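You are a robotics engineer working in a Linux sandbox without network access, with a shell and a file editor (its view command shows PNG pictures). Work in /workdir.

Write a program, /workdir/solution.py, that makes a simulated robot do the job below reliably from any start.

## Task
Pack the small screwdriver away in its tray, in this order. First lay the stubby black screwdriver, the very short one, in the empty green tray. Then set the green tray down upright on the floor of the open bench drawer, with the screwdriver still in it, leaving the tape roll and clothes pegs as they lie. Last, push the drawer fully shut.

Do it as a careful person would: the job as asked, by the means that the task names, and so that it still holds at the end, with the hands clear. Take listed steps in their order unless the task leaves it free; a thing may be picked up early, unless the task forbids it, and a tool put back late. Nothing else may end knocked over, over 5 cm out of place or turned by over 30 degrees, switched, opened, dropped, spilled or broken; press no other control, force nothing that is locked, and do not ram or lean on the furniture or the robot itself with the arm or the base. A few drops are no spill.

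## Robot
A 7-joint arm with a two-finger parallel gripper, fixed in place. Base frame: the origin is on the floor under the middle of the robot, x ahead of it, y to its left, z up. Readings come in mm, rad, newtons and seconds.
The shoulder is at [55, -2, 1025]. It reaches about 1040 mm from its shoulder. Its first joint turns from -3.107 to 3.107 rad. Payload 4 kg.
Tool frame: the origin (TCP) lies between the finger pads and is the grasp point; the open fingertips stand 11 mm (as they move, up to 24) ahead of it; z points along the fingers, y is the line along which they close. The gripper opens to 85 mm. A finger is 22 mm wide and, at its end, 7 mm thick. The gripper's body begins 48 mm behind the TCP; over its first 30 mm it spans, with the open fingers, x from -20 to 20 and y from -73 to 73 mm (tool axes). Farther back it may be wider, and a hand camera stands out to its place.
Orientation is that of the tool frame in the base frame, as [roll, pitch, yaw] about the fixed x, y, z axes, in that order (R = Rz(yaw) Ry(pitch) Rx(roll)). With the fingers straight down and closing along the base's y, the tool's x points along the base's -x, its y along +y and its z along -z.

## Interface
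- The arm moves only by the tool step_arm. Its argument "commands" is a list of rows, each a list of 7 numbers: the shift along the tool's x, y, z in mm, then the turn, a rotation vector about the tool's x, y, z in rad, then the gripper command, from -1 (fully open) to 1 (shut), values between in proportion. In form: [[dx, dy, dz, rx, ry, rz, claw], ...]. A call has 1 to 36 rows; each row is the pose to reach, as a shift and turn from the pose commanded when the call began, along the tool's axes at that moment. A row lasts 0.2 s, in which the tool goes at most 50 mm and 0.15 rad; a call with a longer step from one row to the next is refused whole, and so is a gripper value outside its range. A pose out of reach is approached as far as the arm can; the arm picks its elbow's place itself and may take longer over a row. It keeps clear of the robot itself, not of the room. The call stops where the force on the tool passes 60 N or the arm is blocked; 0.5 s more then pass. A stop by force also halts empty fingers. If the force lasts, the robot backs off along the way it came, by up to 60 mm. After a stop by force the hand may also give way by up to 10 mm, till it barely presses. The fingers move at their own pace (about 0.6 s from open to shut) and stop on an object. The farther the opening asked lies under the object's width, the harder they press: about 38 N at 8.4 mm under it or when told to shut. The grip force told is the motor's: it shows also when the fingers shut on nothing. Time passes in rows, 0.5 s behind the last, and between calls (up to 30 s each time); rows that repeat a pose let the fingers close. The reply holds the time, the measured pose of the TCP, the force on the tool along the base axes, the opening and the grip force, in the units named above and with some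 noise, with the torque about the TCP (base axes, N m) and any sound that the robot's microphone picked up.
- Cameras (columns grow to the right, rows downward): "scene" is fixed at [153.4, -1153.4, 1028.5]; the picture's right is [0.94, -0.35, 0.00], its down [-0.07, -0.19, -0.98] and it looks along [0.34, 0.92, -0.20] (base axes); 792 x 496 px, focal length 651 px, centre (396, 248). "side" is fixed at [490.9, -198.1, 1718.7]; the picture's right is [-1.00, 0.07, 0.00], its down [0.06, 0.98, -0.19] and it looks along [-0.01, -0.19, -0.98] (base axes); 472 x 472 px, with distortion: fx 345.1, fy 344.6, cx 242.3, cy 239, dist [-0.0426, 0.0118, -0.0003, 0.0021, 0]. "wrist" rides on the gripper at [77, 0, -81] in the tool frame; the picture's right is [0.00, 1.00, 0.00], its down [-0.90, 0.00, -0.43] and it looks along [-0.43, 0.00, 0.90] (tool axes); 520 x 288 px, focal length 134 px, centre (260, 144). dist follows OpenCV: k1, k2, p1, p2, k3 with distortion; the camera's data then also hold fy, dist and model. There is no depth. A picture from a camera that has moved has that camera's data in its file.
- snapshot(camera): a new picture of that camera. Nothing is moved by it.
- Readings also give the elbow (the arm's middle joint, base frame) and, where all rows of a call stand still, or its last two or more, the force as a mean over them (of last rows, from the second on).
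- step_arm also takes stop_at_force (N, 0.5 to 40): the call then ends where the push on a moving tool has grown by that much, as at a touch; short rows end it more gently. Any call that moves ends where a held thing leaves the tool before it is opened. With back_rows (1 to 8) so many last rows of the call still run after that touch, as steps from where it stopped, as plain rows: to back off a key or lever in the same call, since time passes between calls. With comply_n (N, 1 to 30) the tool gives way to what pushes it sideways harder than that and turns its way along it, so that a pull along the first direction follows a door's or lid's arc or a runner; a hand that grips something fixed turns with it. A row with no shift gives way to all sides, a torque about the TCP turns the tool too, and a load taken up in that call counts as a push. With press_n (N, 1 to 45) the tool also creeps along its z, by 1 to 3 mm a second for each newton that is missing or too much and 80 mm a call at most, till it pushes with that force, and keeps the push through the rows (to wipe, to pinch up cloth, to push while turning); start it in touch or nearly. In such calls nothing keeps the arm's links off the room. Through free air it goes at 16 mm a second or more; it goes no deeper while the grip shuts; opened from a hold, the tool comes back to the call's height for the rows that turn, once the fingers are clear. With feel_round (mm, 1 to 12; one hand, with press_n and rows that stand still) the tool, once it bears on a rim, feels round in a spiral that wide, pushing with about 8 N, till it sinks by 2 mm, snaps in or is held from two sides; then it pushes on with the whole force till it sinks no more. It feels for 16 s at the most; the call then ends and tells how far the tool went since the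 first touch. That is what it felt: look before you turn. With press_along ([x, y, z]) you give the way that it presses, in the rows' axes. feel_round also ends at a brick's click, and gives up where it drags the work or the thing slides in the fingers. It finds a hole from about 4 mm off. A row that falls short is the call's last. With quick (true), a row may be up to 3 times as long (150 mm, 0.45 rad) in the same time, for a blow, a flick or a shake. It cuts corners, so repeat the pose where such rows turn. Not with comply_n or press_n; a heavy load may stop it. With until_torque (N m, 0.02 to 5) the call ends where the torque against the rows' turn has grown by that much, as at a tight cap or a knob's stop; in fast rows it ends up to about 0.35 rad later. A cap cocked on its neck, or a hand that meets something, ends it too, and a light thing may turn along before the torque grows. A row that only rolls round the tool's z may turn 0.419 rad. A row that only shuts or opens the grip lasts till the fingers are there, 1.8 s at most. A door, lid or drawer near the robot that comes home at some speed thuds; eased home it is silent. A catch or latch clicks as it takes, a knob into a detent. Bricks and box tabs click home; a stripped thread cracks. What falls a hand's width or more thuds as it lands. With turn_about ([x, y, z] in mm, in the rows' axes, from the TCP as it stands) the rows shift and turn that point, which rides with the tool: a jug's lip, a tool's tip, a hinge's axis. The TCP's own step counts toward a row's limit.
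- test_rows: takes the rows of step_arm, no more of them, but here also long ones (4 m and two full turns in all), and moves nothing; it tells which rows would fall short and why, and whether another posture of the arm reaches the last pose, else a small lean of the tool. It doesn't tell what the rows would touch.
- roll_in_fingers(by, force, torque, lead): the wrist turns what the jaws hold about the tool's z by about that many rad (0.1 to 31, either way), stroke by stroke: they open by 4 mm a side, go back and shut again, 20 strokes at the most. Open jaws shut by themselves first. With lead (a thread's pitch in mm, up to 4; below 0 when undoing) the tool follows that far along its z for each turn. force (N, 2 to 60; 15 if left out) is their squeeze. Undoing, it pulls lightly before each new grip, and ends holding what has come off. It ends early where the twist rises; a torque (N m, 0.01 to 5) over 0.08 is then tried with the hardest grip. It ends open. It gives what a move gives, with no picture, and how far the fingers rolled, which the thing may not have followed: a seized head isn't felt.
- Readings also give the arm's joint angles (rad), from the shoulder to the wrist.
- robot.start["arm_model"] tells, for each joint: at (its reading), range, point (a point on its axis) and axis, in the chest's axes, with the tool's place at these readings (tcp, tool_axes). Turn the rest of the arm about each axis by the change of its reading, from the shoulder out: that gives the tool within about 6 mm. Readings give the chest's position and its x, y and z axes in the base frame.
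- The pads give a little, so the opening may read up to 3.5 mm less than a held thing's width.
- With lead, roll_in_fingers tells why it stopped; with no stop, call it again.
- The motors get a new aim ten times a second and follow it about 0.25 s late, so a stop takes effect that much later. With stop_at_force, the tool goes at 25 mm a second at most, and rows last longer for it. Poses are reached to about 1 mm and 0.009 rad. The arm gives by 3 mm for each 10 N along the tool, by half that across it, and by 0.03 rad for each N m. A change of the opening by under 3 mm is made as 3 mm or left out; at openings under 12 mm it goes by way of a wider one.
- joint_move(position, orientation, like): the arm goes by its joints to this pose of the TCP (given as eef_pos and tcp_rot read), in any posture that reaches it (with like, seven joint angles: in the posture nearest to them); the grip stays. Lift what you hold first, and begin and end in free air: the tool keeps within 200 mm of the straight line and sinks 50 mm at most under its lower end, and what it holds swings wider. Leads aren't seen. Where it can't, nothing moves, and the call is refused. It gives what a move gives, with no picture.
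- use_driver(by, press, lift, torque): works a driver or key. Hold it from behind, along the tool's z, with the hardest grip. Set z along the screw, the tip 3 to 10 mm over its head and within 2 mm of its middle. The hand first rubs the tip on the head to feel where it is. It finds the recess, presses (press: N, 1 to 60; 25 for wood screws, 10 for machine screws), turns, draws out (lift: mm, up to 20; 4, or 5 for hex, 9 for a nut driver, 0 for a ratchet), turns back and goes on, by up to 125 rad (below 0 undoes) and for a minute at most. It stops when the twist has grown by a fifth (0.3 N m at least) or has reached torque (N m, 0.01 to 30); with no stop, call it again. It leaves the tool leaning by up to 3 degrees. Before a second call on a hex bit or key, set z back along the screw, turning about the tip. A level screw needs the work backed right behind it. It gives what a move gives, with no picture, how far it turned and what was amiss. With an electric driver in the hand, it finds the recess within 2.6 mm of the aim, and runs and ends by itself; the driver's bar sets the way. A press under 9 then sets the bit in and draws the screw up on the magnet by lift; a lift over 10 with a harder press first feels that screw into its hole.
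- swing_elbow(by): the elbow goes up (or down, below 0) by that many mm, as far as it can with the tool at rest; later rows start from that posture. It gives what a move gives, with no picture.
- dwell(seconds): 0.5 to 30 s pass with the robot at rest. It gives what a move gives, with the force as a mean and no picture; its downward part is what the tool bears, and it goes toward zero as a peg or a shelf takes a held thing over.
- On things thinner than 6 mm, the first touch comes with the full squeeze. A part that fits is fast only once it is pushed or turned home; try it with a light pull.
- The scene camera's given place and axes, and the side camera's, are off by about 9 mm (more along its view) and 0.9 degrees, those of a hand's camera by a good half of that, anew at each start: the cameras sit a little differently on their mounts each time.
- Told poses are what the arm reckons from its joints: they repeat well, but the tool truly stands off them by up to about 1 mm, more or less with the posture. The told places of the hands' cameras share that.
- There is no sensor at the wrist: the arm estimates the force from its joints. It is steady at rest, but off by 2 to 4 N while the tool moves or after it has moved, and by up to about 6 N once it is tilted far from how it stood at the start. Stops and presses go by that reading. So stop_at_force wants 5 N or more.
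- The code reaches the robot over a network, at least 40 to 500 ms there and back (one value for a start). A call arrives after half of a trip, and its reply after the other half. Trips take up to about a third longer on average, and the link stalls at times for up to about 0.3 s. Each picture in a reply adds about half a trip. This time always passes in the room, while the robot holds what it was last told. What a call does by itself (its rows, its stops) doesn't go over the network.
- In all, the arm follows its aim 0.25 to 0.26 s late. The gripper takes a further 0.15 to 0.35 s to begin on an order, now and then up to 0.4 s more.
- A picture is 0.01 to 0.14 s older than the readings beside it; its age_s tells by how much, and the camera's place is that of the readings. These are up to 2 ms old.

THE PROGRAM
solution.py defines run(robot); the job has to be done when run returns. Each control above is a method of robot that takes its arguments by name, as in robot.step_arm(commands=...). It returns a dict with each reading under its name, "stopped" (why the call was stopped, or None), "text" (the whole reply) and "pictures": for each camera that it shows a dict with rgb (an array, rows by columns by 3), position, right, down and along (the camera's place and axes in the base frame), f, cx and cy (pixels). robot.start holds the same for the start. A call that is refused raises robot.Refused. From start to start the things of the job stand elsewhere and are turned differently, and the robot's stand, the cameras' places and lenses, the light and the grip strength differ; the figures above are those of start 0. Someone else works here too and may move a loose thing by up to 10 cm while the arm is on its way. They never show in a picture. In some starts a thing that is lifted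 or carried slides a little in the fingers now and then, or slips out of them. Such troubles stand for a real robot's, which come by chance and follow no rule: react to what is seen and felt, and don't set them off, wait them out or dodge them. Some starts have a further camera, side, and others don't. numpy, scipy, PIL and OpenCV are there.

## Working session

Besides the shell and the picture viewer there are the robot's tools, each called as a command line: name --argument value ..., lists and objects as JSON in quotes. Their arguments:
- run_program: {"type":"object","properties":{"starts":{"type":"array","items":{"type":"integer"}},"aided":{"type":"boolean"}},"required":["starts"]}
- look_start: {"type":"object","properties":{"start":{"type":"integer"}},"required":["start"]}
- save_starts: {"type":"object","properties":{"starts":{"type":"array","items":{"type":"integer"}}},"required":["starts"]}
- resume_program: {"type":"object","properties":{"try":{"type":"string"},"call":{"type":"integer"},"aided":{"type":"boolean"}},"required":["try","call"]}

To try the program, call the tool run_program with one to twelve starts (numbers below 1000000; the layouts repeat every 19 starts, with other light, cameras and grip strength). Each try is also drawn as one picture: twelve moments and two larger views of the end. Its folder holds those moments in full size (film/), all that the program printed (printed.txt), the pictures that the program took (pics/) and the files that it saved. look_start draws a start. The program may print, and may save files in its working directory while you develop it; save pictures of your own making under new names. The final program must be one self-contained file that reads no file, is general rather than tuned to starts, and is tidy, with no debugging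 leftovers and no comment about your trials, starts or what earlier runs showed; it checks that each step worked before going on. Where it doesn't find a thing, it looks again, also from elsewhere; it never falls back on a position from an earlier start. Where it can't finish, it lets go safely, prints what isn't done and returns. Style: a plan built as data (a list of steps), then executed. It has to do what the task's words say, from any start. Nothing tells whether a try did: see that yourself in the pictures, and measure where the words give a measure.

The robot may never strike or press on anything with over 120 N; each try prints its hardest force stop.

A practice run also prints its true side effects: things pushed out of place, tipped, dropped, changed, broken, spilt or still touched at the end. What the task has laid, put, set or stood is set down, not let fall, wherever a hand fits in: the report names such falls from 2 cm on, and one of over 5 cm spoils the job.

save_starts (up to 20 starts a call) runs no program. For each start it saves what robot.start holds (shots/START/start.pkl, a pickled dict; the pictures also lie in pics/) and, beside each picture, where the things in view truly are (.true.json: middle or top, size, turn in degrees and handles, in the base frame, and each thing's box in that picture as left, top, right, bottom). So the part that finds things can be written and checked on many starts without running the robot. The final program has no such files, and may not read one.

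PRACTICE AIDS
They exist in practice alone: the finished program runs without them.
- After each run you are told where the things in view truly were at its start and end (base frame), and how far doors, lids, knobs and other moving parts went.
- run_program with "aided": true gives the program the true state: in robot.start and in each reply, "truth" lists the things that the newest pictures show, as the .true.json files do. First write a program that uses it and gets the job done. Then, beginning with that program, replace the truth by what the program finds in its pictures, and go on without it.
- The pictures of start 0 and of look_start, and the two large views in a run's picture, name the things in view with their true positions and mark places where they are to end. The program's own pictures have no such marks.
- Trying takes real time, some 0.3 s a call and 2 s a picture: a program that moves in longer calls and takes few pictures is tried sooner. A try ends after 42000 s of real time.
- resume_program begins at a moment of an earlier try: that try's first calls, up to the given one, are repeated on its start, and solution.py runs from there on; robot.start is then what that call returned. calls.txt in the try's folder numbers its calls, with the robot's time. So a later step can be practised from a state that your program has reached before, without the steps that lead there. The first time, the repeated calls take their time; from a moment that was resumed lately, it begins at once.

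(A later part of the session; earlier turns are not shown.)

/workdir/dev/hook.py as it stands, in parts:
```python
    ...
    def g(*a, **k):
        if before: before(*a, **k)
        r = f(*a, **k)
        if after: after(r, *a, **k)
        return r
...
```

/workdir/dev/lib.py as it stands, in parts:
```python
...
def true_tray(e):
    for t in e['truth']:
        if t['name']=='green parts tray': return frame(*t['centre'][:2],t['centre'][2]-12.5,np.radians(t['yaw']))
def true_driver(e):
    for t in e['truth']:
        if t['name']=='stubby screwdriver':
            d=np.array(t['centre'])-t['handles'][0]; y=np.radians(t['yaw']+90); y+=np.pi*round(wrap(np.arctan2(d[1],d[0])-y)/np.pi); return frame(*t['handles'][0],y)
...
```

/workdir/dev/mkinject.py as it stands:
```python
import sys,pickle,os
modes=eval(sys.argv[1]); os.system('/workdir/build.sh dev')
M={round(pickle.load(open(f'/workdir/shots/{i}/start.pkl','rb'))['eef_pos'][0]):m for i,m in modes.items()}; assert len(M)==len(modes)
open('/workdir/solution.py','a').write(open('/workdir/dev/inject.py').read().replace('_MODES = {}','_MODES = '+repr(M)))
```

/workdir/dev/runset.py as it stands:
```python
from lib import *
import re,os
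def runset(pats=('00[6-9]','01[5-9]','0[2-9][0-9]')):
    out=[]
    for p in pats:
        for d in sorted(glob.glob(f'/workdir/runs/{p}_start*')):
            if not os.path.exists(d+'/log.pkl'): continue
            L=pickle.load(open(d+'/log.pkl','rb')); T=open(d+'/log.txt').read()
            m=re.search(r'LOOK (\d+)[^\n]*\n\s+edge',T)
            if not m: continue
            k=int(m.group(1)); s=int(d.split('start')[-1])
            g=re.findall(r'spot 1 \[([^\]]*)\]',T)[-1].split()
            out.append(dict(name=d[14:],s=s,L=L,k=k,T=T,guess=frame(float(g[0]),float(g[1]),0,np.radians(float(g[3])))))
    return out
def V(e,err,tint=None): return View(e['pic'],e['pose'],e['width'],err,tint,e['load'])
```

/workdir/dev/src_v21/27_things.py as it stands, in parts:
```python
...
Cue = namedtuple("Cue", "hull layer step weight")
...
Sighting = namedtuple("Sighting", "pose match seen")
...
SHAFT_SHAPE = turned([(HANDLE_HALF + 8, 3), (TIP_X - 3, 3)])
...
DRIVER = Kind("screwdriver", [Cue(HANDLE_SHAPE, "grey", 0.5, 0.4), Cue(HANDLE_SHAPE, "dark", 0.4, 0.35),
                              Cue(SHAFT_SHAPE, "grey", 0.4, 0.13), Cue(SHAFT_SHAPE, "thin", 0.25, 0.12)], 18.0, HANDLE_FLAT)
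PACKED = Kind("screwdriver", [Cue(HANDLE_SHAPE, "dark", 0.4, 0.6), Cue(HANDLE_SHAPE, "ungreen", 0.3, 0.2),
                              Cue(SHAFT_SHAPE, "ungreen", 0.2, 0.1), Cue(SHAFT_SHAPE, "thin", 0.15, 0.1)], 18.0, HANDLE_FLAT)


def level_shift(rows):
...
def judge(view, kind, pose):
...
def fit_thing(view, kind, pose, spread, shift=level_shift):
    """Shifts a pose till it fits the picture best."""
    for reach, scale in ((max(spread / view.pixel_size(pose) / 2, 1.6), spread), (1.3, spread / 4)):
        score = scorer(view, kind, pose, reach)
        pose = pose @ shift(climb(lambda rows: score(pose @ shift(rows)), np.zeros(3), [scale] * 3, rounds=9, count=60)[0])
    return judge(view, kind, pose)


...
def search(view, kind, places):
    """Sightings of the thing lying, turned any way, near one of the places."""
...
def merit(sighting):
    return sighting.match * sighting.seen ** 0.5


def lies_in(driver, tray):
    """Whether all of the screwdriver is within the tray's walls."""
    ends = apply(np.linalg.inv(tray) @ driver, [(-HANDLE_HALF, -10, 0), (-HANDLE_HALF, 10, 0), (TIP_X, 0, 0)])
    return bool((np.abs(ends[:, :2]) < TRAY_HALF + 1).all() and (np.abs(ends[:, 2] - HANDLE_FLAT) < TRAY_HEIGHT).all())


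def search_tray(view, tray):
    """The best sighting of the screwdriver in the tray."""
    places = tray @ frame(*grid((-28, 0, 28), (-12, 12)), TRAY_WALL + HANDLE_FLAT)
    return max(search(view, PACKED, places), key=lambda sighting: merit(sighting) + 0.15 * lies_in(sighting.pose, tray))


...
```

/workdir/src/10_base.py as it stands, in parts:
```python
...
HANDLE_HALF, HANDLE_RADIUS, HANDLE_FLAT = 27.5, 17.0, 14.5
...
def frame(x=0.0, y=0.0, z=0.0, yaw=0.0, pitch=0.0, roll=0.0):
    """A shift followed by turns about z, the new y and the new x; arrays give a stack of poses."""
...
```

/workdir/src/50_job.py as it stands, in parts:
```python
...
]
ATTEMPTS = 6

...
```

run_program --starts '[10,12,15,29,31,34]' --aided true

```text
start 10: the program ran to its end; ended at 165 s after 70 calls; force stops 0; side effects: none; picture: runs/023_start10/film.png
truly, at the start (base frame, mm): stubby screwdriver middle [638.0, 356.0, 765.0], turned -45.0 degrees; the green parts tray top [704.0, 231.0, 753.0], turned 63.0 degrees; green parts tray middle [704.0, 231.0, 762.0], turned 63.0 degrees; the right bench drawer top [680.0, 84.0, 600.0], turned -45.0 degrees; right bench drawer middle [676.0, 80.0, 623.0], slid to 250.0 (shut 0.0, open 330.0)
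truly, at the end (base frame, mm): stubby screwdriver middle [895.0, 148.0, 619.0], turned -46.0 degrees; green parts tray middle [895.0, 147.0, 612.0], turned 44.0 degrees; right bench drawer middle [853.0, 257.0, 623.0], slid to -0.0 (shut 0.0, open 330.0); jaw of the blue spare peg middle [793.0, 225.0, 615.0], turned to -0.0 degrees (shut 0.0, open 22.0); jaw of the red spare peg middle [836.0, 254.0, 615.0], turned to -0.0 degrees (shut 0.0, open 22.0); jaw of the yellow spare peg middle [878.0, 282.0, 615.0], turned to -0.0 degrees (shut 0.0, open 22.0); masking tape middle [721.0, 368.0, 612.0], turned -45.0 degrees
truly, parts that move: right bench drawer slides from 0 (shut) to 330 (open) mm: 250 at the start, -0 to 250 on the way, -0 at the end; jaw of the blue spare peg turns from 0 (shut) to 22 (open) degrees: -0 at the start, -0 to -0 on the way, -0 at the end; jaw of the red spare peg turns from 0 (shut) to 22 (open) degrees: -0 at the start, -0 to -0 on the way, -0 at the end; jaw of the yellow spare peg turns from 0 (shut) to 22 (open) degrees: -0 at the start, -0 to -0 on the way, -0 at the end
Could not lay the screwdriver in the tray: the screwdriver has slipped out of the fingers.
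Done: the screwdriver is in the tray, the tray is in the drawer and the drawer is shut.

start 12: the program ran to its end; ended at 178 s after 76 calls; force stops 0; side effects: none; picture: runs/023_start12/film.png
truly, at the start (base frame, mm): stubby screwdriver middle [532.0, 391.0, 765.0], turned -45.0 degrees; the green parts tray top [626.0, 288.0, 753.0], turned 46.0 degrees; green parts tray middle [626.0, 288.0, 762.0], turned 46.0 degrees; the right bench drawer top [574.0, 120.0, 600.0], turned -45.0 degrees; right bench drawer middle [570.0, 116.0, 623.0], slid to 250.0 (shut 0.0, open 330.0); masking tape middle [438.0, 226.0, 612.0], turned -45.0 degrees; jaw of the blue spare peg middle [510.0, 84.0, 615.0], turned to -0.0 degrees (shut 0.0, open 22.0); jaw of the red spare peg middle [553.0, 112.0, 615.0], turned to -0.0 degrees (shut 0.0, open 22.0); clothes peg middle [507.0, 87.0, 601.0], turned -45.0 degrees
truly, at the end (base frame, mm): stubby screwdriver middle [790.0, 184.0, 619.0], turned -46.0 degrees; green parts tray middle [790.0, 183.0, 612.0], turned 44.0 degrees; right bench drawer middle [746.0, 293.0, 623.0], slid to -0.0 (shut 0.0, open 330.0); jaw of the blue spare peg middle [687.0, 261.0, 615.0], turned to -0.0 degrees (shut 0.0, open 22.0); clothes peg middle [684.0, 264.0, 601.0], turned -45.0 degrees; jaw of the red spare peg middle [730.0, 289.0, 615.0], turned to -0.0 degrees (shut 0.0, open 22.0); clothes peg middle [726.0, 292.0, 601.0], turned -35.0 degrees; jaw of the yellow spare peg middle [772.0, 318.0, 615.0], turned to -0.0 degrees (shut 0.0, open 22.0); clothes peg middle [768.0, 320.0, 601.0], turned -25.0 degrees; masking tape middle [615.0, 403.0, 612.0], turned -45.0 degrees
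truly, parts that move: right bench drawer slides from 0 (shut) to 330 (open) mm: 250 at the start, -0 to 250 on the way, -0 at the end; jaw of the blue spare peg turns from 0 (shut) to 22 (open) degrees: -0 at the start, -0 to -0 on the way, -0 at the end; jaw of the red spare peg turns from 0 (shut) to 22 (open) degrees: -0 at the start, -0 to -0 on the way, -0 at the end; jaw of the yellow spare peg turns from 0 (shut) to 22 (open) degrees: -0 at the start, -0 to -0 on the way, -0 at the end
Could not lay the screwdriver in the tray: the screwdriver has slipped out of the fingers.
Done: the screwdriver is in the tray, the tray is in the drawer and the drawer is shut.

start 15: the program ran to its end; ended at 189 s after 85 calls; force stops 0; side effects: none; picture: runs/023_start15/film.png
truly, at the start (base frame, mm): stubby screwdriver middle [603.0, 391.0, 765.0], turned -45.0 degrees; the green parts tray top [677.0, 287.0, 753.0], turned 32.0 degrees; green parts tray middle [677.0, 287.0, 762.0], turned 32.0 degrees; the right bench drawer top [644.0, 120.0, 600.0], turned -45.0 degrees; right bench drawer middle [640.0, 116.0, 623.0], slid to 250.0 (shut 0.0, open 330.0); jaw of the blue spare peg middle [581.0, 84.0, 615.0], turned to -0.0 degrees (shut 0.0, open 22.0); clothes peg middle [578.0, 87.0, 601.0], turned -45.0 degrees; jaw of the red spare peg middle [624.0, 112.0, 615.0], turned to -0.0 degrees (shut 0.0, open 22.0); clothes peg middle [620.0, 115.0, 601.0], turned -35.0 degrees
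truly, at the end (base frame, mm): stubby screwdriver middle [904.0, 144.0, 619.0], turned -46.0 degrees; green parts tray middle [899.0, 147.0, 612.0], turned 45.0 degrees; right bench drawer middle [817.0, 293.0, 623.0], slid to -0.0 (shut 0.0, open 330.0); jaw of the blue spare peg middle [758.0, 261.0, 615.0], turned to -0.0 degrees (shut 0.0, open 22.0); clothes peg middle [755.0, 264.0, 601.0], turned -45.0 degrees; jaw of the red spare peg middle [801.0, 289.0, 615.0], turned to -0.0 degrees (shut 0.0, open 22.0); clothes peg middle [797.0, 292.0, 601.0], turned -35.0 degrees; jaw of the yellow spare peg middle [843.0, 318.0, 615.0], turned to -0.0 degrees (shut 0.0, open 22.0); clothes peg middle [839.0, 320.0, 601.0], turned -25.0 degrees; masking tape middle [686.0, 403.0, 612.0], turned -45.0 degrees
truly, parts that move: right bench drawer slides from 0 (shut) to 330 (open) mm: 250 at the start, -0 to 250 on the way, -0 at the end; jaw of the blue spare peg turns from 0 (shut) to 22 (open) degrees: -0 at the start, -0 to -0 on the way, -0 at the end; jaw of the red spare peg turns from 0 (shut) to 22 (open) degrees: -0 at the start, -0 to -0 on the way, -0 at the end; jaw of the yellow spare peg turns from 0 (shut) to 22 (open) degrees: -0 at the start, -0 to -0 on the way, -0 at the end; left bench drawer slides from 0 (shut) to 330 (open) mm: 0 at the start, 0 to 0 on the way, 0 at the end
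Could not lay the screwdriver in the tray: the screwdriver has slipped out of the fingers.
Could not pick up the screwdriver: the screwdriver has moved.
Done: the screwdriver is in the tray, the tray is in the drawer and the drawer is shut.

start 29: the program ran to its end; ended at 222 s after 100 calls; force stops 0; side effects: none; picture: runs/023_start29/film.png
truly, at the start (base frame, mm): stubby screwdriver middle [638.0, 356.0, 765.0], turned -45.0 degrees; the green parts tray top [704.0, 231.0, 753.0], turned 63.0 degrees; green parts tray middle [704.0, 231.0, 762.0], turned 63.0 degrees; the right bench drawer top [680.0, 84.0, 600.0], turned -45.0 degrees; right bench drawer middle [676.0, 80.0, 623.0], slid to 250.0 (shut 0.0, open 330.0)
truly, at the end (base frame, mm): stubby screwdriver middle [942.0, 102.0, 619.0], turned 134.0 degrees; green parts tray middle [940.0, 104.0, 612.0], turned 45.0 degrees; right bench drawer middle [853.0, 257.0, 623.0], slid to -0.0 (shut 0.0, open 330.0); jaw of the blue spare peg middle [793.0, 225.0, 615.0], turned to -0.0 degrees (shut 0.0, open 22.0); clothes peg middle [790.0, 228.0, 601.0], turned -45.0 degrees; jaw of the red spare peg middle [836.0, 254.0, 615.0], turned to -0.0 degrees (shut 0.0, open 22.0); jaw of the yellow spare peg middle [878.0, 282.0, 615.0], turned to -0.0 degrees (shut 0.0, open 22.0); masking tape middle [721.0, 368.0, 612.0], turned -45.0 degrees
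truly, parts that move: right bench drawer slides from 0 (shut) to 330 (open) mm: 250 at the start, -0 to 250 on the way, -0 at the end; jaw of the blue spare peg turns from 0 (shut) to 22 (open) degrees: -0 at the start, -0 to -0 on the way, -0 at the end; jaw of the red spare peg turns from 0 (shut) to 22 (open) degrees: -0 at the start, -0 to -0 on the way, -0 at the end; jaw of the yellow spare peg turns from 0 (shut) to 22 (open) degrees: -0 at the start, -0 to -0 on the way, -0 at the end; left bench drawer slides from 0 (shut) to 330 (open) mm: 0 at the start, 0 to 0 on the way, 0 at the end
Could not pick up the screwdriver: a move ended early (stopped in row 5: the held thing left the tool).
Could not pick up the screwdriver: a move ended early (stopped in row 6: the held thing left the tool).
Could not lay the screwdriver in the tray: a move ended early (stopped in row 6: the held thing left the tool).
Done: the screwdriver is in the tray, the tray is in the drawer and the drawer is shut.

start 31: the program ran to its end; ended at 133 s after 52 calls; force stops 0; side effects: none; picture: runs/023_start31/film.png
truly, at the start (base frame, mm): stubby screwdriver middle [532.0, 391.0, 765.0], turned -45.0 degrees; the green parts tray top [626.0, 288.0, 753.0], turned 46.0 degrees; green parts tray middle [626.0, 288.0, 762.0], turned 46.0 degrees; the right bench drawer top [574.0, 120.0, 600.0], turned -45.0 degrees; right bench drawer middle [570.0, 116.0, 623.0], slid to 250.0 (shut 0.0, open 330.0); jaw of the blue spare peg middle [510.0, 84.0, 615.0], turned to -0.0 degrees (shut 0.0, open 22.0); jaw of the red spare peg middle [553.0, 112.0, 615.0], turned to -0.0 degrees (shut 0.0, open 22.0); clothes peg middle [507.0, 87.0, 601.0],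 turned -45.0 degrees; masking tape middle [438.0, 226.0, 612.0], turned -45.0 degrees; clothes peg middle [549.0, 115.0, 601.0], turned -35.0 degrees; jaw of the yellow spare peg middle [596.0, 141.0, 615.0], turned to -0.0 degrees (shut 0.0, open 22.0); clothes peg middle [592.0, 143.0, 601.0], turned -25.0 degrees
truly, at the end (base frame, mm): stubby screwdriver middle [823.0, 167.0, 619.0], turned -45.0 degrees; green parts tray middle [811.0, 161.0, 612.0], turned 44.0 degrees; right bench drawer middle [746.0, 293.0, 623.0], slid to -0.0 (shut 0.0, open 330.0); jaw of the blue spare peg middle [687.0, 261.0, 615.0], turned to -0.0 degrees (shut 0.0, open 22.0); clothes peg middle [684.0, 264.0, 601.0], turned -45.0 degrees; jaw of the red spare peg middle [730.0, 289.0, 615.0], turned to -0.0 degrees (shut 0.0, open 22.0); clothes peg middle [726.0, 292.0, 601.0], turned -35.0 degrees; jaw of the yellow spare peg middle [772.0, 318.0, 615.0], turned to -0.0 degrees (shut 0.0, open 22.0); clothes peg middle [768.0, 320.0, 601.0], turned -25.0 degrees; masking tape middle [615.0, 403.0, 612.0], turned -45.0 degrees
truly, parts that move: right bench drawer slides from 0 (shut) to 330 (open) mm: 250 at the start, -0 to 250 on the way, -0 at the end; jaw of the blue spare peg turns from 0 (shut) to 22 (open) degrees: -0 at the start, -0 to -0 on the way, -0 at the end; jaw of the red spare peg turns from 0 (shut) to 22 (open) degrees: -0 at the start, -0 to -0 on the way, -0 at the end; jaw of the yellow spare peg turns from 0 (shut) to 22 (open) degrees: -0 at the start, -0 to -0 on the way, -0 at the end
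Could not lay the screwdriver in the tray: the screwdriver has slipped out of the fingers.
Done: the screwdriver is in the tray, the tray is in the drawer and the drawer is shut.

start 34: the program ran to its end; ended at 127 s after 52 calls; force stops 0; side effects: none; picture: runs/023_start34/film.png
truly, at the start (base frame, mm): stubby screwdriver middle [603.0, 391.0, 765.0], turned -45.0 degrees; the green parts tray top [677.0, 286.0, 753.0], turned 32.0 degrees; green parts tray middle [677.0, 286.0, 762.0], turned 32.0 degrees; the right bench drawer top [644.0, 119.0, 600.0], turned -45.0 degrees; right bench drawer middle [640.0, 115.0, 623.0], slid to 250.0 (shut 0.0, open 330.0)
truly, at the end (base frame, mm): stubby screwdriver middle [925.0, 184.0, 625.0], turned 137.0 degrees; green parts tray middle [884.0, 161.0, 612.0], turned 45.0 degrees; right bench drawer middle [817.0, 292.0, 623.0], slid to -0.0 (shut 0.0, open 330.0); jaw of the blue spare peg middle [758.0, 260.0, 615.0], turned to -0.0 degrees (shut 0.0, open 22.0); jaw of the red spare peg middle [801.0, 289.0, 615.0], turned to -0.0 degrees (shut 0.0, open 22.0); clothes peg middle [797.0, 291.0, 601.0], turned -35.0 degrees; jaw of the yellow spare peg middle [843.0, 317.0, 615.0], turned to -0.0 degrees (shut 0.0, open 22.0); clothes peg middle [839.0, 319.0, 601.0], turned -25.0 degrees; masking tape middle [686.0, 403.0, 612.0], turned -45.0 degrees
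truly, parts that move: right bench drawer slides from 0 (shut) to 330 (open) mm: 250 at the start, -0 to 250 on the way, -0 at the end; jaw of the blue spare peg turns from 0 (shut) to 22 (open) degrees: -0 at the start, -0 to -0 on the way, -0 at the end; jaw of the red spare peg turns from 0 (shut) to 22 (open) degrees: -0 at the start, -0 to -0 on the way, -0 at the end; jaw of the yellow spare peg turns from 0 (shut) to 22 (open) degrees: -0 at the start, -0 to -0 on the way, -0 at the end; left bench drawer slides from 0 (shut) to 330 (open) mm: 0 at the start, 0 to 0 on the way, 0 at the end
Could not lay the screwdriver in the tray: the screwdriver has slipped out of the fingers.
Done: the screwdriver is in the tray, the tray is in the drawer and the drawer is shut.
```

```bash
cd /workdir && grep -A400 "INJECT" runs/023_start34/log.txt | grep -v "^     t" | cut -c1-200 | head -40; cat > dev/vlog.py <<'E'
import pickle, sys, numpy as np, cv2
L=pickle.load(open(f'/workdir/runs/{sys.argv[1]}/log.pkl','rb'))
ims=[cv2.resize(L[int(i)]['pic']['rgb'][20:230,130:390],None,fx=2,fy=2,interpolation=cv2.INTER_CUBIC) for i in sys.argv[2:]]
cv2.imwrite('/workdir/dev/v.png',np.hstack(ims)[...,::-1])
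E
python3 dev/vlog.py 023_start34 5 7 8
```

```text
INJECT drop at
SETBACK Setback('the screwdriver has slipped out of the fingers')
  > regroup
  > let_go
  > find
   LOOK 5 [('stubby ', [705.0, 289.0, 772.0], 124.0, 98), ('green p', [677.0, 287.0, 762.0], 32.0, 0)]
   sight green tray [675.2 284.9 750.   32. ] 0.99 1.00
   in tray [ 706.4  289.3  767.5 -145.9] 0.52 1.00 True
   LOOK 6 [('stubby ', [705.0, 289.0, 772.0], 124.0, 98), ('green p', [677.0, 287.0, 762.0], 32.0, 0)]
   obstacles 26 6 [([188.0, 442.0], [36.0, 6.0]), ([194.0, 266.0], [40.0, 12.0]), ([168.0, 278.0], [32.0, 10.0]), ([132.0, 278.0], [45.0, 17.0]), ([126.0, 438.0], [64.0, 52.0]), ([82.0, 288.0], [46.0,
STEP pick up the tray cpu 9.3
   plan_tray_pick [649.1 319.8 782.3  32. ] 0.52
   LOOK 7 [('stubby ', [705.0, 289.0, 772.0], 124.0, 98), ('green p', [677.0, 287.0, 762.0], 32.0, 0)]
   sight green tray [676.6 286.9 750.   32. ] 0.97 0.81
   LOOK 8 [('stubby ', [705.0, 289.0, 772.0], 124.0, 98), ('green p', [677.0, 287.0, 762.0], 32.0, 0)]
   sight green tray [ 676.3  286.5  750.  -148. ] 0.97 0.75
STEP set the tray down in the drawer cpu 11.0
   LOOK 9 [('stubby ', [705.0, 290.0, 792.0], 125.0, 98), ('green p', [677.0, 288.0, 782.0], 32.0, 0)]
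   held [ 677.9  286.8  767.1 -147.8] 0.97 0.61 off 3.6
   LOOK 10 [('stubby ', [733.0, -5.0, 651.0], 138.0, 99), ('green p', [706.0, -14.0, 641.0], 46.0, 1)]
   held [ 706.6  -15.4  625.8 -134.5] 0.97 0.62 off 4.3
  > find
   LOOK 11 [('stubby ', [734.0, -7.0, 622.0], 137.0, 98), ('green p', [707.0, -16.0, 612.0], 45.0, 0)]
   sight green tray [ 705.   -17.8  600.  -135.4] 0.99 1.00
   in tray [ 734.1   -8.7  617.5 -133.7] 0.53 1.00 True
STEP push the drawer shut cpu 12.1
   plan_push [ 576.6 -113.6  662.    45. ] 0.62
   LOOK 12 [('stubby ', [911.0, 170.0, 622.0], 137.0, 98), ('green p', [884.0, 161.0, 612.0], 45.0, 0)]
   juts False
END cpu 12.3
```

View /workdir/dev/v.png

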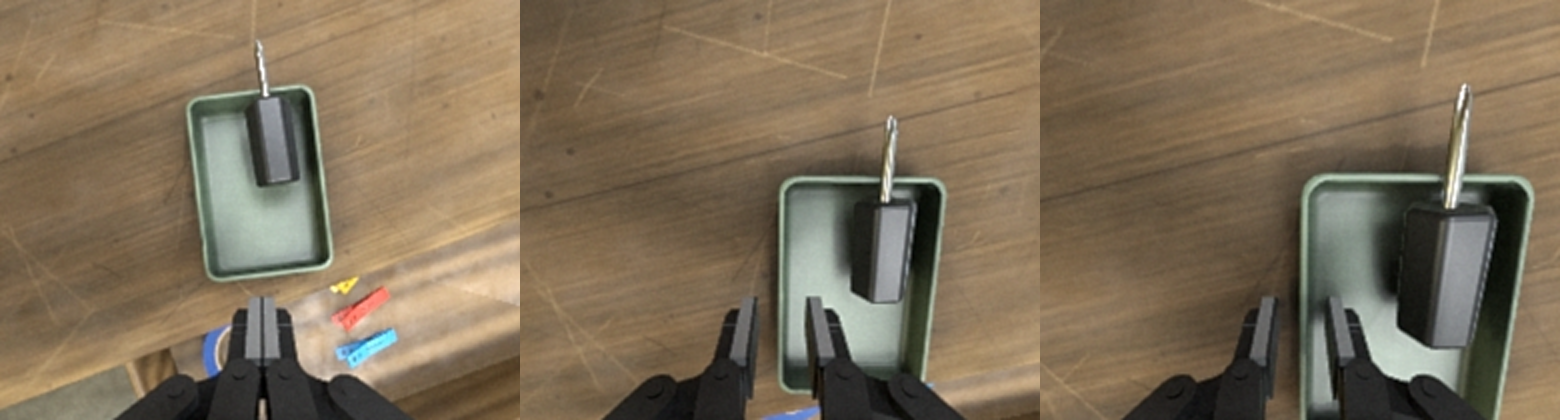

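```bash
cd /workdir/dev && cat > t_dir.py <<'E'
from runset import *
from multiprocessing import Pool
RS=runset(('009','015','016','020','021','022','023'))
def cases():
    C=[]
    for r in RS:
        tray=None
        for blk in re.split(r'LOOK ',r['T'])[1:]:
            j=int(blk.split()[0])
            for name,pp,a,b in re.findall(r'(sight green tray|in tray) \[([^\]]*)\] ([\d.]+) ([\d.]+)',blk):
                pp=[float(x) for x in pp.split()]; P=frame(*pp[:3],np.radians(pp[3]))
                if name=='sight green tray':
                    if float(a)>0.68: tray=P
                elif float(a)>0.42 and float(b)>0.6:
                    e=r['L'][j]; T=true_driver(e) if e['truth'] else None
                    out=T is not None and not lies_in(T,true_tray(e))
                    C.append((r,j,tray,P,T,out))
    return C
C=cases()
def getview(i):
    r,j,tray,P,T,out=C[i]; L,k=r['L'],r['k']; err=L[k]['err']; return V(L[j],err,V(L[k],err).tint)
def one(i):
    r,j,tray,P,T,out=C[i]; v=getview(i)
    if T is not None and P[:3,0]@T[:3,0]<0: P=P@frame(yaw=np.pi)
    res=[]
    for turn in (0,np.pi):
        Q=P@frame(yaw=turn)
        if not lies_in(Q,tray): Qp=Q@frame(z=4,pitch=-0.17)
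        else: Qp=Q
        f=fit_thing(v,PACKED,Q,4.5); g=fit_thing(v,PACKED,Qp,4.5)
        res+=[f.match,g.match,judge(v,PACKED._replace(cues=[Cue(SHAFT_SHAPE,'grey',0.4,1)]),g.pose).match,judge(v,PACKED._replace(cues=[Cue(SHAFT_SHAPE,'thin',0.15,1)]),g.pose).match,judge(v,PACKED._replace(cues=[Cue(SHAFT_SHAPE,'ungreen',0.2,1)]),g.pose).match]
    return (r['name'],j,out,np.round(res,2).tolist())
if __name__=='__main__':
    with Pool(2) as P: R=P.map(one,range(len(C)))
    print(len(R))
    for x in R:
        if x[2]: print('OUT',x)
    for x in sorted([x for x in R if not x[2]],key=lambda x:x[3][1]-x[3][6])[:10]: print('in ',x)
E
time python3 t_dir.py
```

```text
116
OUT ('022_start15', 5, True, [0.6, 0.63, 0.79, 0.92, 0.21, 0.48, 0.51, 0.13, 0.1, 0.03])
OUT ('022_start15', 7, True, [0.78, 0.79, 0.73, 0.94, 0.29, 0.72, 0.7, 0.08, 0.51, 0.02])
OUT ('022_start15', 9, True, [0.78, 0.8, 0.81, 0.9, 0.31, 0.68, 0.71, -0.05, 0.19, 0.02])
OUT ('022_start15', 10, True, [0.62, 0.65, 0.8, 0.84, 0.31, 0.54, 0.5, -0.41, -0.03, -0.4])
OUT ('023_start15', 5, True, [0.69, 0.71, 0.66, 0.97, 0.62, 0.53, 0.53, 0.08, -0.04, 0.09])
OUT ('023_start15', 7, True, [0.4, 0.48, 0.92, 0.96, 0.8, 0.47, 0.47, 0.33, 0.8, 0.3])
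OUT ('023_start15', 8, True, [0.57, 0.59, 0.89, 0.97, 0.74, 0.43, 0.43, 0.38, 0.32, 0.41])
OUT ('023_start15', 9, True, [0.62, 0.63, 0.91, 0.96, 0.6, 0.43, 0.43, -0.04, -0.12, -0.04])
OUT ('023_start15', 10, True, [0.67, 0.69, 0.65, 0.98, 0.66, 0.48, 0.48, 0.1, -0.11, 0.1])
OUT ('023_start15', 12, True, [0.47, 0.6, 0.93, 0.96, 0.78, 0.46, 0.46, 0.27, 0.81, 0.25])
OUT ('023_start15', 13, True, [0.54, 0.56, 0.86, 0.93, 0.67, 0.35, 0.35, -0.08, 0.04, -0.06])
OUT ('023_start15', 14, True, [0.68, 0.67, 0.66, 0.96, 0.65, 0.52, 0.52, 0.11, -0.03, 0.09])
OUT ('023_start15', 15, True, [0.59, 0.61, 0.89, 0.95, 0.78, 0.42, 0.42, -0.06, 0.06, -0.06])
OUT ('023_start15', 16, True, [0.67, 0.68, 0.91, 0.96, 0.76, 0.47, 0.47, -0.21, -0.09, -0.19])
OUT ('023_start34', 5, True, [0.6, 0.61, 0.92, 0.98, -0.29, 0.52, 0.52, -0.01, 0.03, -0.01])
OUT ('023_start34', 11, True, [0.62, 0.63, 0.62, 0.67, -0.03, 0.53, 0.53, -0.07, -0.09, -0.06])
in  ('021_start24', 6, False, [0.63, 0.63, 0.04, -0.01, 0.36, 0.59, 0.62, -0.01, 0.11, -0.05])
in  ('022_start12', 13, False, [0.63, 0.63, 0.18, 0.0, 0.87, 0.55, 0.59, 0.08, 0.14, 0.05])
in  ('023_start31', 5, False, [0.7, 0.7, 0.44, -0.11, 0.86, 0.62, 0.65, 0.08, -0.1, 0.03])
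in  ('020_start1024', 16, False, [0.75, 0.75, 0.36, 0.32, 0.4, 0.67, 0.69, 0.09, 0.07, 0.03])
in  ('020_start1117', 15, False, [0.79, 0.79, 0.38, 0.69, 0.7, 0.65, 0.73, -0.16, 0.25, 0.07])
in  ('021_start37', 6, False, [0.72, 0.72, 0.16, 0.06, 0.66, 0.63, 0.65, -0.06, -0.01, -0.03])
in  ('020_start1117', 10, False, [0.76, 0.76, 0.49, 0.61, 0.8, 0.66, 0.69, 0.09, 0.16, 0.18])
in  ('020_start1117', 13, False, [0.77, 0.77, 0.65, 0.34, 0.92, 0.66, 0.7, -0.05, 0.09, 0.12])
in  ('022_start15', 12, False, [0.66, 0.66, 0.19, 0.35, 0.85, 0.57, 0.59, 0.12, 0.11, 0.11])
in  ('020_start1055', 6, False, [0.73, 0.73, 0.02, 0.31, 0.63, 0.64, 0.65, -0.28, 0.33, -0.24])
real	0m7.784s
user	0m13.230s
sys	0m1.013s
```

```bash
cd /workdir/dev && cat > t_dir2.py <<'E'
from t_dir import *
SH=PACKED._replace(cues=[Cue(SHAFT_SHAPE,'grey',0.4,0.5),Cue(SHAFT_SHAPE,'thin',0.2,0.5)])
def two(i):
    r,j,tray,P,T,out=C[i]; v=getview(i)
    if T is not None and P[:3,0]@T[:3,0]<0: P=P@frame(yaw=np.pi)
    # the wrong-way fit for OUT cases, the right-way fit otherwise
    F=fit_thing(v,PACKED,P@frame(yaw=np.pi*out),4.5).pose
    a=max(judge(v,SH,q).match for q in F@frame(z=4,yaw=np.pi+np.radians((-8,-4,0,4,8)),pitch=-0.17))
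    b=max(judge(v,SH,q).match for q in F@frame(yaw=np.radians((-8,-4,0,4,8))))
    return r['name'],j,out,round(a,2),round(b,2)
if __name__=='__main__':
    with Pool(2) as P: R=P.map(two,range(len(C)))
    print([(x[0][4:],x[1],float(x[3]),float(x[4])) for x in R if x[2]])
    print([(x[0][4:],x[1],float(x[3]),float(x[4])) for x in sorted([x for x in R if not x[2]],key=lambda x:-x[3])[:10]])
E
python3 t_dir2.py
```

```text
[('start15', 5, 0.83, 0.15), ('start15', 7, 0.85, 0.39), ('start15', 9, 0.82, 0.12), ('start15', 10, 0.8, 0.31), ('start15', 5, 0.7, 0.04), ('start15', 7, 0.94, 0.54), ('start15', 8, 0.91, 0.32), ('start15', 9, 0.92, -0.07), ('start15', 10, 0.77, 0.04), ('start15', 12, 0.9, 0.52), ('start15', 13, 0.86, 0.13), ('start15', 14, 0.72, 0.08), ('start15', 15, 0.93, 0.07), ('start15', 16, 0.93, -0.07), ('start34', 5, 0.91, 0.03), ('start34', 11, 0.58, 0.02)]
[('start1117', 15, 0.18, 0.49), ('start1024', 10, 0.16, 0.78), ('start1117', 11, 0.16, 0.43), ('start1117', 21, 0.16, 0.34), ('start1117', 9, 0.16, 0.39), ('start1117', 19, 0.14, 0.46), ('start16', 20, 0.14, 0.81), ('start16', 25, 0.14, 0.57), ('start10', 12, 0.14, 0.32), ('start48', 6, 0.13, 0.36)]
```

```bash
cd /workdir && python3 - <<'E'
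def sub(p,a,b):
    s=open(p).read(); assert s.count(a)==1,(p,a,s.count(a)); open(p,'w').write(s.replace(a,b))
sub('src/27_things.py','''Cue(SHAFT_SHAPE, "thin", 0.15, 0.1)], 18.0, HANDLE_FLAT)
''','''Cue(SHAFT_SHAPE, "thin", 0.15, 0.1)], 18.0, HANDLE_FLAT)
SHAFT = DRIVER._replace(cues=[Cue(SHAFT_SHAPE, "grey", 0.4, 0.5), Cue(SHAFT_SHAPE, "thin", 0.2, 0.5)])
''')
sub('src/27_things.py','''    """The best sighting of the screwdriver in the tray."""
''','''    """The best sighting of the screwdriver in the tray; its shaft points inward unless it shows propped on the rim."""
''')
sub('src/27_things.py','''    return max(search(view, PACKED, places), key=lambda sighting: merit(sighting) + 0.15 * lies_in(sighting.pose, tray))
''','''    found = max(search(view, PACKED, places), key=lambda sighting: merit(sighting) + 0.15 * lies_in(sighting.pose, tray))
    propped = found.pose @ frame(z=4, yaw=np.radians(np.arange(172, 189, 4)), pitch=-0.17)
    shaft = max(judge(view, SHAFT, pose).match for pose in propped)
    return Sighting(found.pose @ frame(yaw=np.pi), found.match + 0.2 * shaft, found.seen) if shaft > 0.38 else found
''')
sub('src/50_job.py','ATTEMPTS = 6','ATTEMPTS = 8')
E
python3 dev/mkinject.py "{34:dict(at=(30,30,-45,30)),10:dict(at=(30,0,0,28)),12:dict(at=(25,10,25,28)),31:dict(at=(-10,10,70,28))}"
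cd dev && cat > t_empty2.py <<'E'
from runset import *
from multiprocessing import Pool
RS=runset(('016','020','021','022'))
def one(i):
    r=RS[i]; L,k=r['L'],r['k']; err=L[k]['err']; vb=V(L[k],err); out=[]; tray=None
    for blk in re.split(r'LOOK ',r['T'])[1:]:
        j=int(blk.split()[0])
        for name,pp,a,b in re.findall(r'(sight green tray|in tray) \[([^\]]*)\] ([\d.]+) ([\d.]+)',blk):
            pp=[float(x) for x in pp.split()]; P=frame(*pp[:3],np.radians(pp[3]))
            if name=='sight green tray':
                if float(a)>0.68: tray=P
            elif float(b)>0.5:
                f=search_tray(V(L[j],err,vb.tint),tray)
                out.append((r['name'],j,float(a),round(float(f.match),2),lies_in(f.pose,tray)))
    return out
if __name__=='__main__':
    with Pool(2) as P: R=sum(P.map(one,range(len(RS))),[])
    print(len(R),'changed:',[x for x in R if x[3]-x[2]>0.06 or (x[2]>0.42 and not x[4])])
    print('max empty',max(x[3] for x in R if x[2]<0.42))
E
python3 t_empty2.py
```

```text
1360 solution.py
221 changed: [('022_start15', 5, 0.6, 0.6, False), ('022_start15', 7, 0.78, 0.78, False), ('022_start15', 9, 0.78, 0.78, False), ('022_start15', 10, 0.61, 0.62, False)]
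max empty 0.33
```

run_program --starts '[34,10,12,31]' --aided true

```text
start 34: the program ran to its end; ended at 156 s after 76 calls; force stops 0; side effects: none; picture: runs/024_start34/film.png
truly, at the start (base frame, mm): stubby screwdriver middle [603.0, 391.0, 765.0], turned -45.0 degrees; the green parts tray top [677.0, 286.0, 753.0], turned 32.0 degrees; green parts tray middle [677.0, 286.0, 762.0], turned 32.0 degrees; the right bench drawer top [644.0, 119.0, 600.0], turned -45.0 degrees; right bench drawer middle [640.0, 115.0, 623.0], slid to 250.0 (shut 0.0, open 330.0)
truly, at the end (base frame, mm): stubby screwdriver middle [871.0, 176.0, 619.0], turned 139.0 degrees; green parts tray middle [874.0, 171.0, 612.0], turned 45.0 degrees; right bench drawer middle [817.0, 292.0, 623.0], slid to -0.0 (shut 0.0, open 330.0); jaw of the blue spare peg middle [758.0, 260.0, 615.0], turned to -0.0 degrees (shut 0.0, open 22.0); jaw of the red spare peg middle [801.0, 289.0, 615.0], turned to -0.0 degrees (shut 0.0, open 22.0); clothes peg middle [797.0, 291.0, 601.0], turned -35.0 degrees; jaw of the yellow spare peg middle [843.0, 317.0, 615.0], turned to -0.0 degrees (shut 0.0, open 22.0); clothes peg middle [839.0, 319.0, 601.0], turned -25.0 degrees; masking tape middle [686.0, 403.0, 612.0], turned -45.0 degrees
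truly, parts that move: right bench drawer slides from 0 (shut) to 330 (open) mm: 250 at the start, -0 to 250 on the way, -0 at the end; jaw of the blue spare peg turns from 0 (shut) to 22 (open) degrees: -0 at the start, -0 to -0 on the way, -0 at the end; jaw of the red spare peg turns from 0 (shut) to 22 (open) degrees: -0 at the start, -0 to -0 on the way, -0 at the end; jaw of the yellow spare peg turns from 0 (shut) to 22 (open) degrees: -0 at the start, -0 to -0 on the way, -0 at the end; driver bit turns from 0 (shut) to 360 (open) degrees: 0 at the start, 0 to 0 on the way, 0 at the end
Could not lay the screwdriver in the tray: the screwdriver has slipped out of the fingers.
Done: the screwdriver is in the tray, the tray is in the drawer and the drawer is shut.

start 10: the program ran to its end; ended at 165 s after 95 calls; force stops 0; side effects: none; picture: runs/024_start10/film.png
truly, at the start (base frame, mm): stubby screwdriver middle [638.0, 356.0, 765.0], turned -45.0 degrees; the green parts tray top [704.0, 231.0, 753.0], turned 63.0 degrees; green parts tray middle [704.0, 231.0, 762.0], turned 63.0 degrees; the right bench drawer top [680.0, 84.0, 600.0], turned -45.0 degrees; right bench drawer middle [676.0, 80.0, 623.0], slid to 250.0 (shut 0.0, open 330.0)
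truly, at the end (base frame, mm): stubby screwdriver middle [728.0, 284.0, 776.0], turned -30.0 degrees; the green parts tray top [706.0, 238.0, 753.0], turned 62.0 degrees; green parts tray middle [706.0, 238.0, 762.0], turned 62.0 degrees; the right bench drawer top [680.0, 84.0, 600.0], turned -45.0 degrees; right bench drawer middle [676.0, 80.0, 623.0], slid to 250.0 (shut 0.0, open 330.0); jaw of the blue spare peg middle [617.0, 48.0, 615.0], turned to -0.0 degrees (shut 0.0, open 22.0); clothes peg middle [613.0, 52.0, 601.0], turned -45.0 degrees; jaw of the red spare peg middle [659.0, 77.0, 615.0], turned to -0.0 degrees (shut 0.0, open 22.0); clothes peg middle [656.0, 79.0, 601.0], turned -35.0 degrees; jaw of the yellow spare peg middle [702.0, 106.0, 615.0], turned to -0.0 degrees (shut 0.0, open 22.0); clothes peg middle [698.0, 107.0, 601.0], turned -25.0 degrees; masking tape middle [544.0, 191.0, 612.0], turned -45.0 degrees
truly, parts that move: right bench drawer slides from 0 (shut) to 330 (open) mm: 250 at the start, 250 to 250 on the way, 250 at the end; jaw of the blue spare peg turns from 0 (shut) to 22 (open) degrees: -0 at the start, -0 to -0 on the way, -0 at the end; jaw of the red spare peg turns from 0 (shut) to 22 (open) degrees: -0 at the start, -0 to -0 on the way, -0 at the end; jaw of the yellow spare peg turns from 0 (shut) to 22 (open) degrees: -0 at the start, -0 to -0 on the way, -0 at the end; left bench drawer slides from 0 (shut) to 330 (open) mm: 0 at the start, 0 to 0 on the way, 0 at the end
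Could not lay the screwdriver in the tray: the screwdriver has slipped out of the fingers.
Could not pick up the screwdriver: the hand met something on its way down.
Could not pick up the screwdriver: the hand met something on its way down.
Could not pick up the screwdriver: the hand met something on its way down.
Could not pick up the screwdriver: the hand met something on its way down.
Could not pick up the screwdriver: the hand met something on its way down.
Could not pick up the screwdriver: the hand met something on its way down.
Could not pick up the screwdriver: the hand met something on its way down.
Not done: pick up the screwdriver; lay the screwdriver in the tray; pick up the tray; set the tray down in the drawer; push the drawer shut.

start 12: the program ran to its end; ended at 815 s after 380 calls; force stops 0; side effects: empty tray tipped; empty tray was dropped, not set down; picture: runs/024_start12/film.png
truly, at the start (base frame, mm): stubby screwdriver middle [532.0, 391.0, 765.0], turned -45.0 degrees; the green parts tray top [626.0, 288.0, 753.0], turned 46.0 degrees; green parts tray middle [626.0, 288.0, 762.0], turned 46.0 degrees; the right bench drawer top [574.0, 120.0, 600.0], turned -45.0 degrees; right bench drawer middle [570.0, 116.0, 623.0], slid to 250.0 (shut 0.0, open 330.0); masking tape middle [438.0, 226.0, 612.0], turned -45.0 degrees; jaw of the blue spare peg middle [510.0, 84.0, 615.0], turned to -0.0 degrees (shut 0.0, open 22.0); jaw of the red spare peg middle [553.0, 112.0, 615.0], turned to -0.0 degrees (shut 0.0, open 22.0); clothes peg middle [507.0, 87.0, 601.0], turned -45.0 degrees
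truly, at the end (base frame, mm): stubby screwdriver middle [612.0, 79.0, 615.0], turned 112.0 degrees; the green parts tray top [654.0, 72.0, 636.0], turned -106.0 degrees; green parts tray middle [651.0, 73.0, 627.0], turned -106.0 degrees; the right bench drawer top [574.0, 120.0, 600.0], turned -45.0 degrees; right bench drawer middle [570.0, 116.0, 623.0], slid to 250.0 (shut 0.0, open 330.0); jaw of the blue spare peg middle [510.0, 84.0, 615.0], turned to -0.0 degrees (shut 0.0, open 22.0); clothes peg middle [507.0, 87.0, 601.0], turned -45.0 degrees; jaw of the red spare peg middle [553.0, 112.0, 615.0], turned to -0.0 degrees (shut 0.0, open 22.0); clothes peg middle [549.0, 115.0, 601.0], turned -35.0 degrees; jaw of the yellow spare peg middle [596.0, 141.0, 615.0], turned to -0.0 degrees (shut 0.0, open 22.0); clothes peg middle [592.0, 143.0, 601.0], turned -25.0 degrees; masking tape middle [438.0, 226.0, 612.0], turned -45.0 degrees
truly, parts that move: right bench drawer slides from 0 (shut) to 330 (open) mm: 250 at the start, 250 to 250 on the way, 250 at the end; jaw of the blue spare peg turns from 0 (shut) to 22 (open) degrees: -0 at the start, -0 to -0 on the way, -0 at the end; jaw of the red spare peg turns from 0 (shut) to 22 (open) degrees: -0 at the start, -0 to -0 on the way, -0 at the end; jaw of the yellow spare peg turns from 0 (shut) to 22 (open) degrees: -0 at the start, -0 to -0 on the way, -0 at the end
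Could not lay the screwdriver in the tray: the screwdriver has slipped out of the fingers.
Could not pick up the screwdriver: a move ended early (stopped in row 6: the held thing left the tool).
Could not set the tray down in the drawer: a move ended early (stopped in row 14: the held thing left the tool).
Could not pick up the screwdriver: the hand cannot get at the screwdriver.
Could not pick up the screwdriver: the screwdriver is never where it was seen.
Could not pick up the screwdriver: the screwdriver is nowhere to be seen.
Could not pick up the screwdriver: the screwdriver is never where it was seen.
Could not pick up the screwdriver: the screwdriver is never where it was seen.
Not done: pick up the screwdriver; lay the screwdriver in the tray; pick up the tray; set the tray down in the drawer; push the drawer shut.

start 31: the program ran to its end; ended at 163 s after 67 calls; force stops 0; side effects: none; picture: runs/024_start31/film.png
truly, at the start (base frame, mm): stubby screwdriver middle [532.0, 391.0, 765.0], turned -45.0 degrees; the green parts tray top [626.0, 288.0, 753.0], turned 46.0 degrees; green parts tray middle [626.0, 288.0, 762.0], turned 46.0 degrees; the right bench drawer top [574.0, 120.0, 600.0], turned -45.0 degrees; right bench drawer middle [570.0, 116.0, 623.0], slid to 250.0 (shut 0.0, open 330.0); jaw of the blue spare peg middle [510.0, 84.0, 615.0], turned to -0.0 degrees (shut 0.0, open 22.0); jaw of the red spare peg middle [553.0, 112.0, 615.0], turned to -0.0 degrees (shut 0.0, open 22.0); clothes peg middle [507.0, 87.0, 601.0], turned -45.0 degrees; masking tape middle [438.0, 226.0, 612.0], turned -45.0 degrees; clothes peg middle [549.0, 115.0, 601.0], turned -35.0 degrees; jaw of the yellow spare peg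 middle [596.0, 141.0, 615.0], turned to -0.0 degrees (shut 0.0, open 22.0); clothes peg middle [592.0, 143.0, 601.0], turned -25.0 degrees
truly, at the end (base frame, mm): stubby screwdriver middle [844.0, 132.0, 619.0], turned -46.0 degrees; green parts tray middle [842.0, 132.0, 612.0], turned 45.0 degrees; right bench drawer middle [746.0, 293.0, 623.0], slid to -0.0 (shut 0.0, open 330.0); jaw of the blue spare peg middle [687.0, 261.0, 615.0], turned to -0.0 degrees (shut 0.0, open 22.0); clothes peg middle [684.0, 264.0, 601.0], turned -45.0 degrees; jaw of the red spare peg middle [730.0, 289.0, 615.0], turned to -0.0 degrees (shut 0.0, open 22.0); clothes peg middle [726.0, 292.0, 601.0], turned -35.0 degrees; jaw of the yellow spare peg middle [772.0, 318.0, 615.0], turned to -0.0 degrees (shut 0.0, open 22.0); clothes peg middle [768.0, 320.0, 601.0], turned -25.0 degrees; masking tape middle [615.0, 403.0, 612.0], turned -45.0 degrees
truly, parts that move: right bench drawer slides from 0 (shut) to 330 (open) mm: 250 at the start, -0 to 250 on the way, -0 at the end; jaw of the blue spare peg turns from 0 (shut) to 22 (open) degrees: -0 at the start, -0 to -0 on the way, -0 at the end; jaw of the red spare peg turns from 0 (shut) to 22 (open) degrees: -0 at the start, -0 to -0 on the way, -0 at the end; jaw of the yellow spare peg turns from 0 (shut) to 22 (open) degrees: -0 at the start, -0 to -0 on the way, -0 at the end
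Could not lay the screwdriver in the tray: the screwdriver has slipped out of the fingers.
Done: the screwdriver is in the tray, the tray is in the drawer and the drawer is shut.
```

```bash
cd /workdir && grep -A40 "INJECT" runs/024_start10/log.txt | cut -c1-215 | sed -n 6,26p; echo; grep -B14 -A8 "row 14" runs/024_start12/log.txt | cut -c1-235 | head -34; python3 dev/vlog.py 024_start10 5 7 10
```

```text
  > find
     t41.9 n10 at [622.8 205.  854.4] err [-0.7  0.8  0.4] F [0.1, -0.7, -1.3] w 0.0 q [ 0.4  0.6  0.1  1.7 -0.2  0.3  0.2]   
   LOOK 5 [('stubby ', [717.0, 260.0, 773.0], -30.0, 99), ('green p', [705.0, 232.0, 762.0], 63.0, 0)]
   sight green tray [ 704.2  233.7  750.  -117.6] 0.97 0.96
   in tray [720.4 264.6 767.5  58.9] 0.74 1.00 False
     t45.7 n11 at [561.5 -26.9 974.7] err [-0.9 -0.1  0.7] F [-0.7, -0.5, -0.3] w 0.0 q [-0.5  0.4 -0.3  1.7 -0.3  0.8  1.2]   
   LOOK 6 [('stubby ', [717.0, 260.0, 773.0], -30.0, 99), ('green p', [705.0, 232.0, 762.0], 63.0, 0)]
   obstacles 26 6 [([190.0, 440.0], [38.0, 8.0]), ([194.0, 266.0], [40.0, 12.0]), ([168.0, 276.0], [34.0, 10.0]), ([133.0, 278.0], [44.0, 16.0]), ([126.0, 438.0], [64.0, 52.0]), ([84.0, 288.0], [46.0, 14.0])]
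STEP pick up the screwdriver cpu 6.7
   plan_driver_pick [718.4 261.4 781.5  58.9] 1.31
     t49.6 n14 at [719.  262.3 823.5] err [ 0.6  0.9 -0. ] F [-0.6, -1.1, -0.4] w 58.1 q [ 0.2  1.  -0.2  1.  -0.   1.   0.7]   
   LOOK 7 [('stubby ', [717.0, 260.0, 773.0], -30.0, 99), ('green p', [705.0, 232.0, 762.0], 63.0, 0)]
   in tray [716.6 260.8 767.5  57.1] 0.76 1.00 False
     t51.3 n1 at [714.9 257.2 823.1] err [ 0.4 -0.4 -0.4] F [-0.3, 1.7, -0.4] w 58.1 q [ 0.2  1.  -0.2  1.  -0.   0.9  0.7]   
     t53.8 n9 at [714.5 257.7 789.9] err [-0.   0.1  8.4] F [-2.0, -1.2, 0.9] w 58.1 q [ 0.2  1.1 -0.2  1.  -0.   0.9  0.7] {'stop_at_force': 8.0} stopped in row 9: the force on the tool changed by as much as was as
     t55.1 n2 at [715.4 258.1 789.6] err [0.9 0.5 8.1] F [-1.2, -1.9, 0.8] w 58.1 q [ 0.2  1.1 -0.2  1.  -0.   0.9  0.7] {'stop_at_force': 8.0} stopped in row 2: the force on the tool changed by as much as was asked
SETBACK Setback('the hand met something on its way down')
  > regroup
  > let_go
     t56.1 n2 at [714.4 257.6 815.1] err [-1.  -0.5  0.1] F [-0.9, 0.6, -2.9] w 58.1 q [ 0.2  1.  -0.2  1.  -0.   0.9  0.7]   
  > find

STEP pick up the tray cpu 13.5
   plan_tray_pick [647.5 250.4 781.8  46.3] 0.88
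     t97.6 n6 at [647.3 250.4 822.1] err [-0.2 -0.  -1.7] F [-1.2, -0.2, 0.2] w 22.0 q [ 0.6  0.9  0.6  1.3 -0.6  1.   0.8]   
   LOOK 15 [('stubby ', [614.0, 278.0, 769.0], -45.0, 90), ('green p', [627.0, 290.0, 762.0], 46.0, 0)]
   sight green tray [ 627.8  290.8  750.  -134.1] 1.00 0.84
     t99.1 n1 at [649.7 251.3 824.2] err [0.3 0.7 0.4] F [-0.9, 1.4, -1.4] w 22.0 q [ 0.6  0.9  0.6  1.3 -0.6  1.   0.8]   
     t101.5 n9 at [649.9 250.8 781.9] err [0.5 0.2 0.1] F [2.3, -0.4, 1.6] w 22.0 q [ 0.6  1.   0.5  1.3 -0.7  0.9  0.9] {'stop_at_force': 8.0}  
   LOOK 16 [('stubby ', [614.0, 278.0, 769.0], -45.0, 90), ('green p', [627.0, 290.0, 762.0], 46.0, 0)]
   sight green tray [627.6 290.8 750.   45.8] 1.00 0.77
     t103.9 n3 at [649.8 250.9 781.8] err [-0.1  0.1 -0.1] F [2.0, -0.4, 0.7] w 2.8 q [ 0.6  1.   0.5  1.3 -0.7  0.9  0.9]   
     t105.1 n3 at [649.3 250.1 801.7] err [-0.1 -0.5 -0.1] F [-0.3, -0.8, -2.5] w 2.8 q [ 0.6  0.9  0.5  1.3 -0.6  0.9  0.9]   
STEP set the tray down in the drawer cpu 15.5
   LOOK 17 [('stubby ', [614.0, 277.0, 789.0], -45.0, 90), ('green p', [627.0, 290.0, 782.0], 46.0, 0)]
   held [ 627.   291.   767.5 -134.2] 1.00 0.66 off 3.2
     t108.6 n19 at [645.9  14.4 801.7] err [ 1.1 58.9 -0.1] F [1.3, -1.7, 0.7] w 0.0 q [ 0.2  0.9  0.5  1.5 -0.7  0.9  1.3]  stopped in row 14: the held thing left the tool; the commanded pose is now  ['heard: thud, thud']
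SETBACK Setback('a move ended early (stopped in row 14: the held thing left the tool)')
  > regroup
  > let_go
     t109.5 n1 at [645.5  14.7 814.9] err [-0.4  0.3 -0.1] F [1.4, -1.1, -1.1] w 0.0 q [ 0.2  0.8  0.5  1.5 -0.6  0.9  1.3]   
  > find
     t112.2 n10 at [552.9 251.8 854.3] err [ 0.9 -0.2  0.3] F [-0.9, -1.5, -0.6] w 0.0 q [ 0.8  0.6  0.5  1.9 -0.9  0.3  0.8]   
   LOOK 18 [('stubby ', [631.0, 87.0, 615.0], 112.0, 90), ('green p', [651.0, 73.0, 627.0], -106.0, 160)]
   sight green tray [648.9  66.2 600.  -99.8] 0.38 1.00
     t113.4 n1 at [539.  241.  855.2] err [-0.4 -0.3  1.2] F [1.4, -0.3, -1.3] w 0.0 q [ 0.8  0.6  0.5  2.  -0.9  0.3  0.8]   
```

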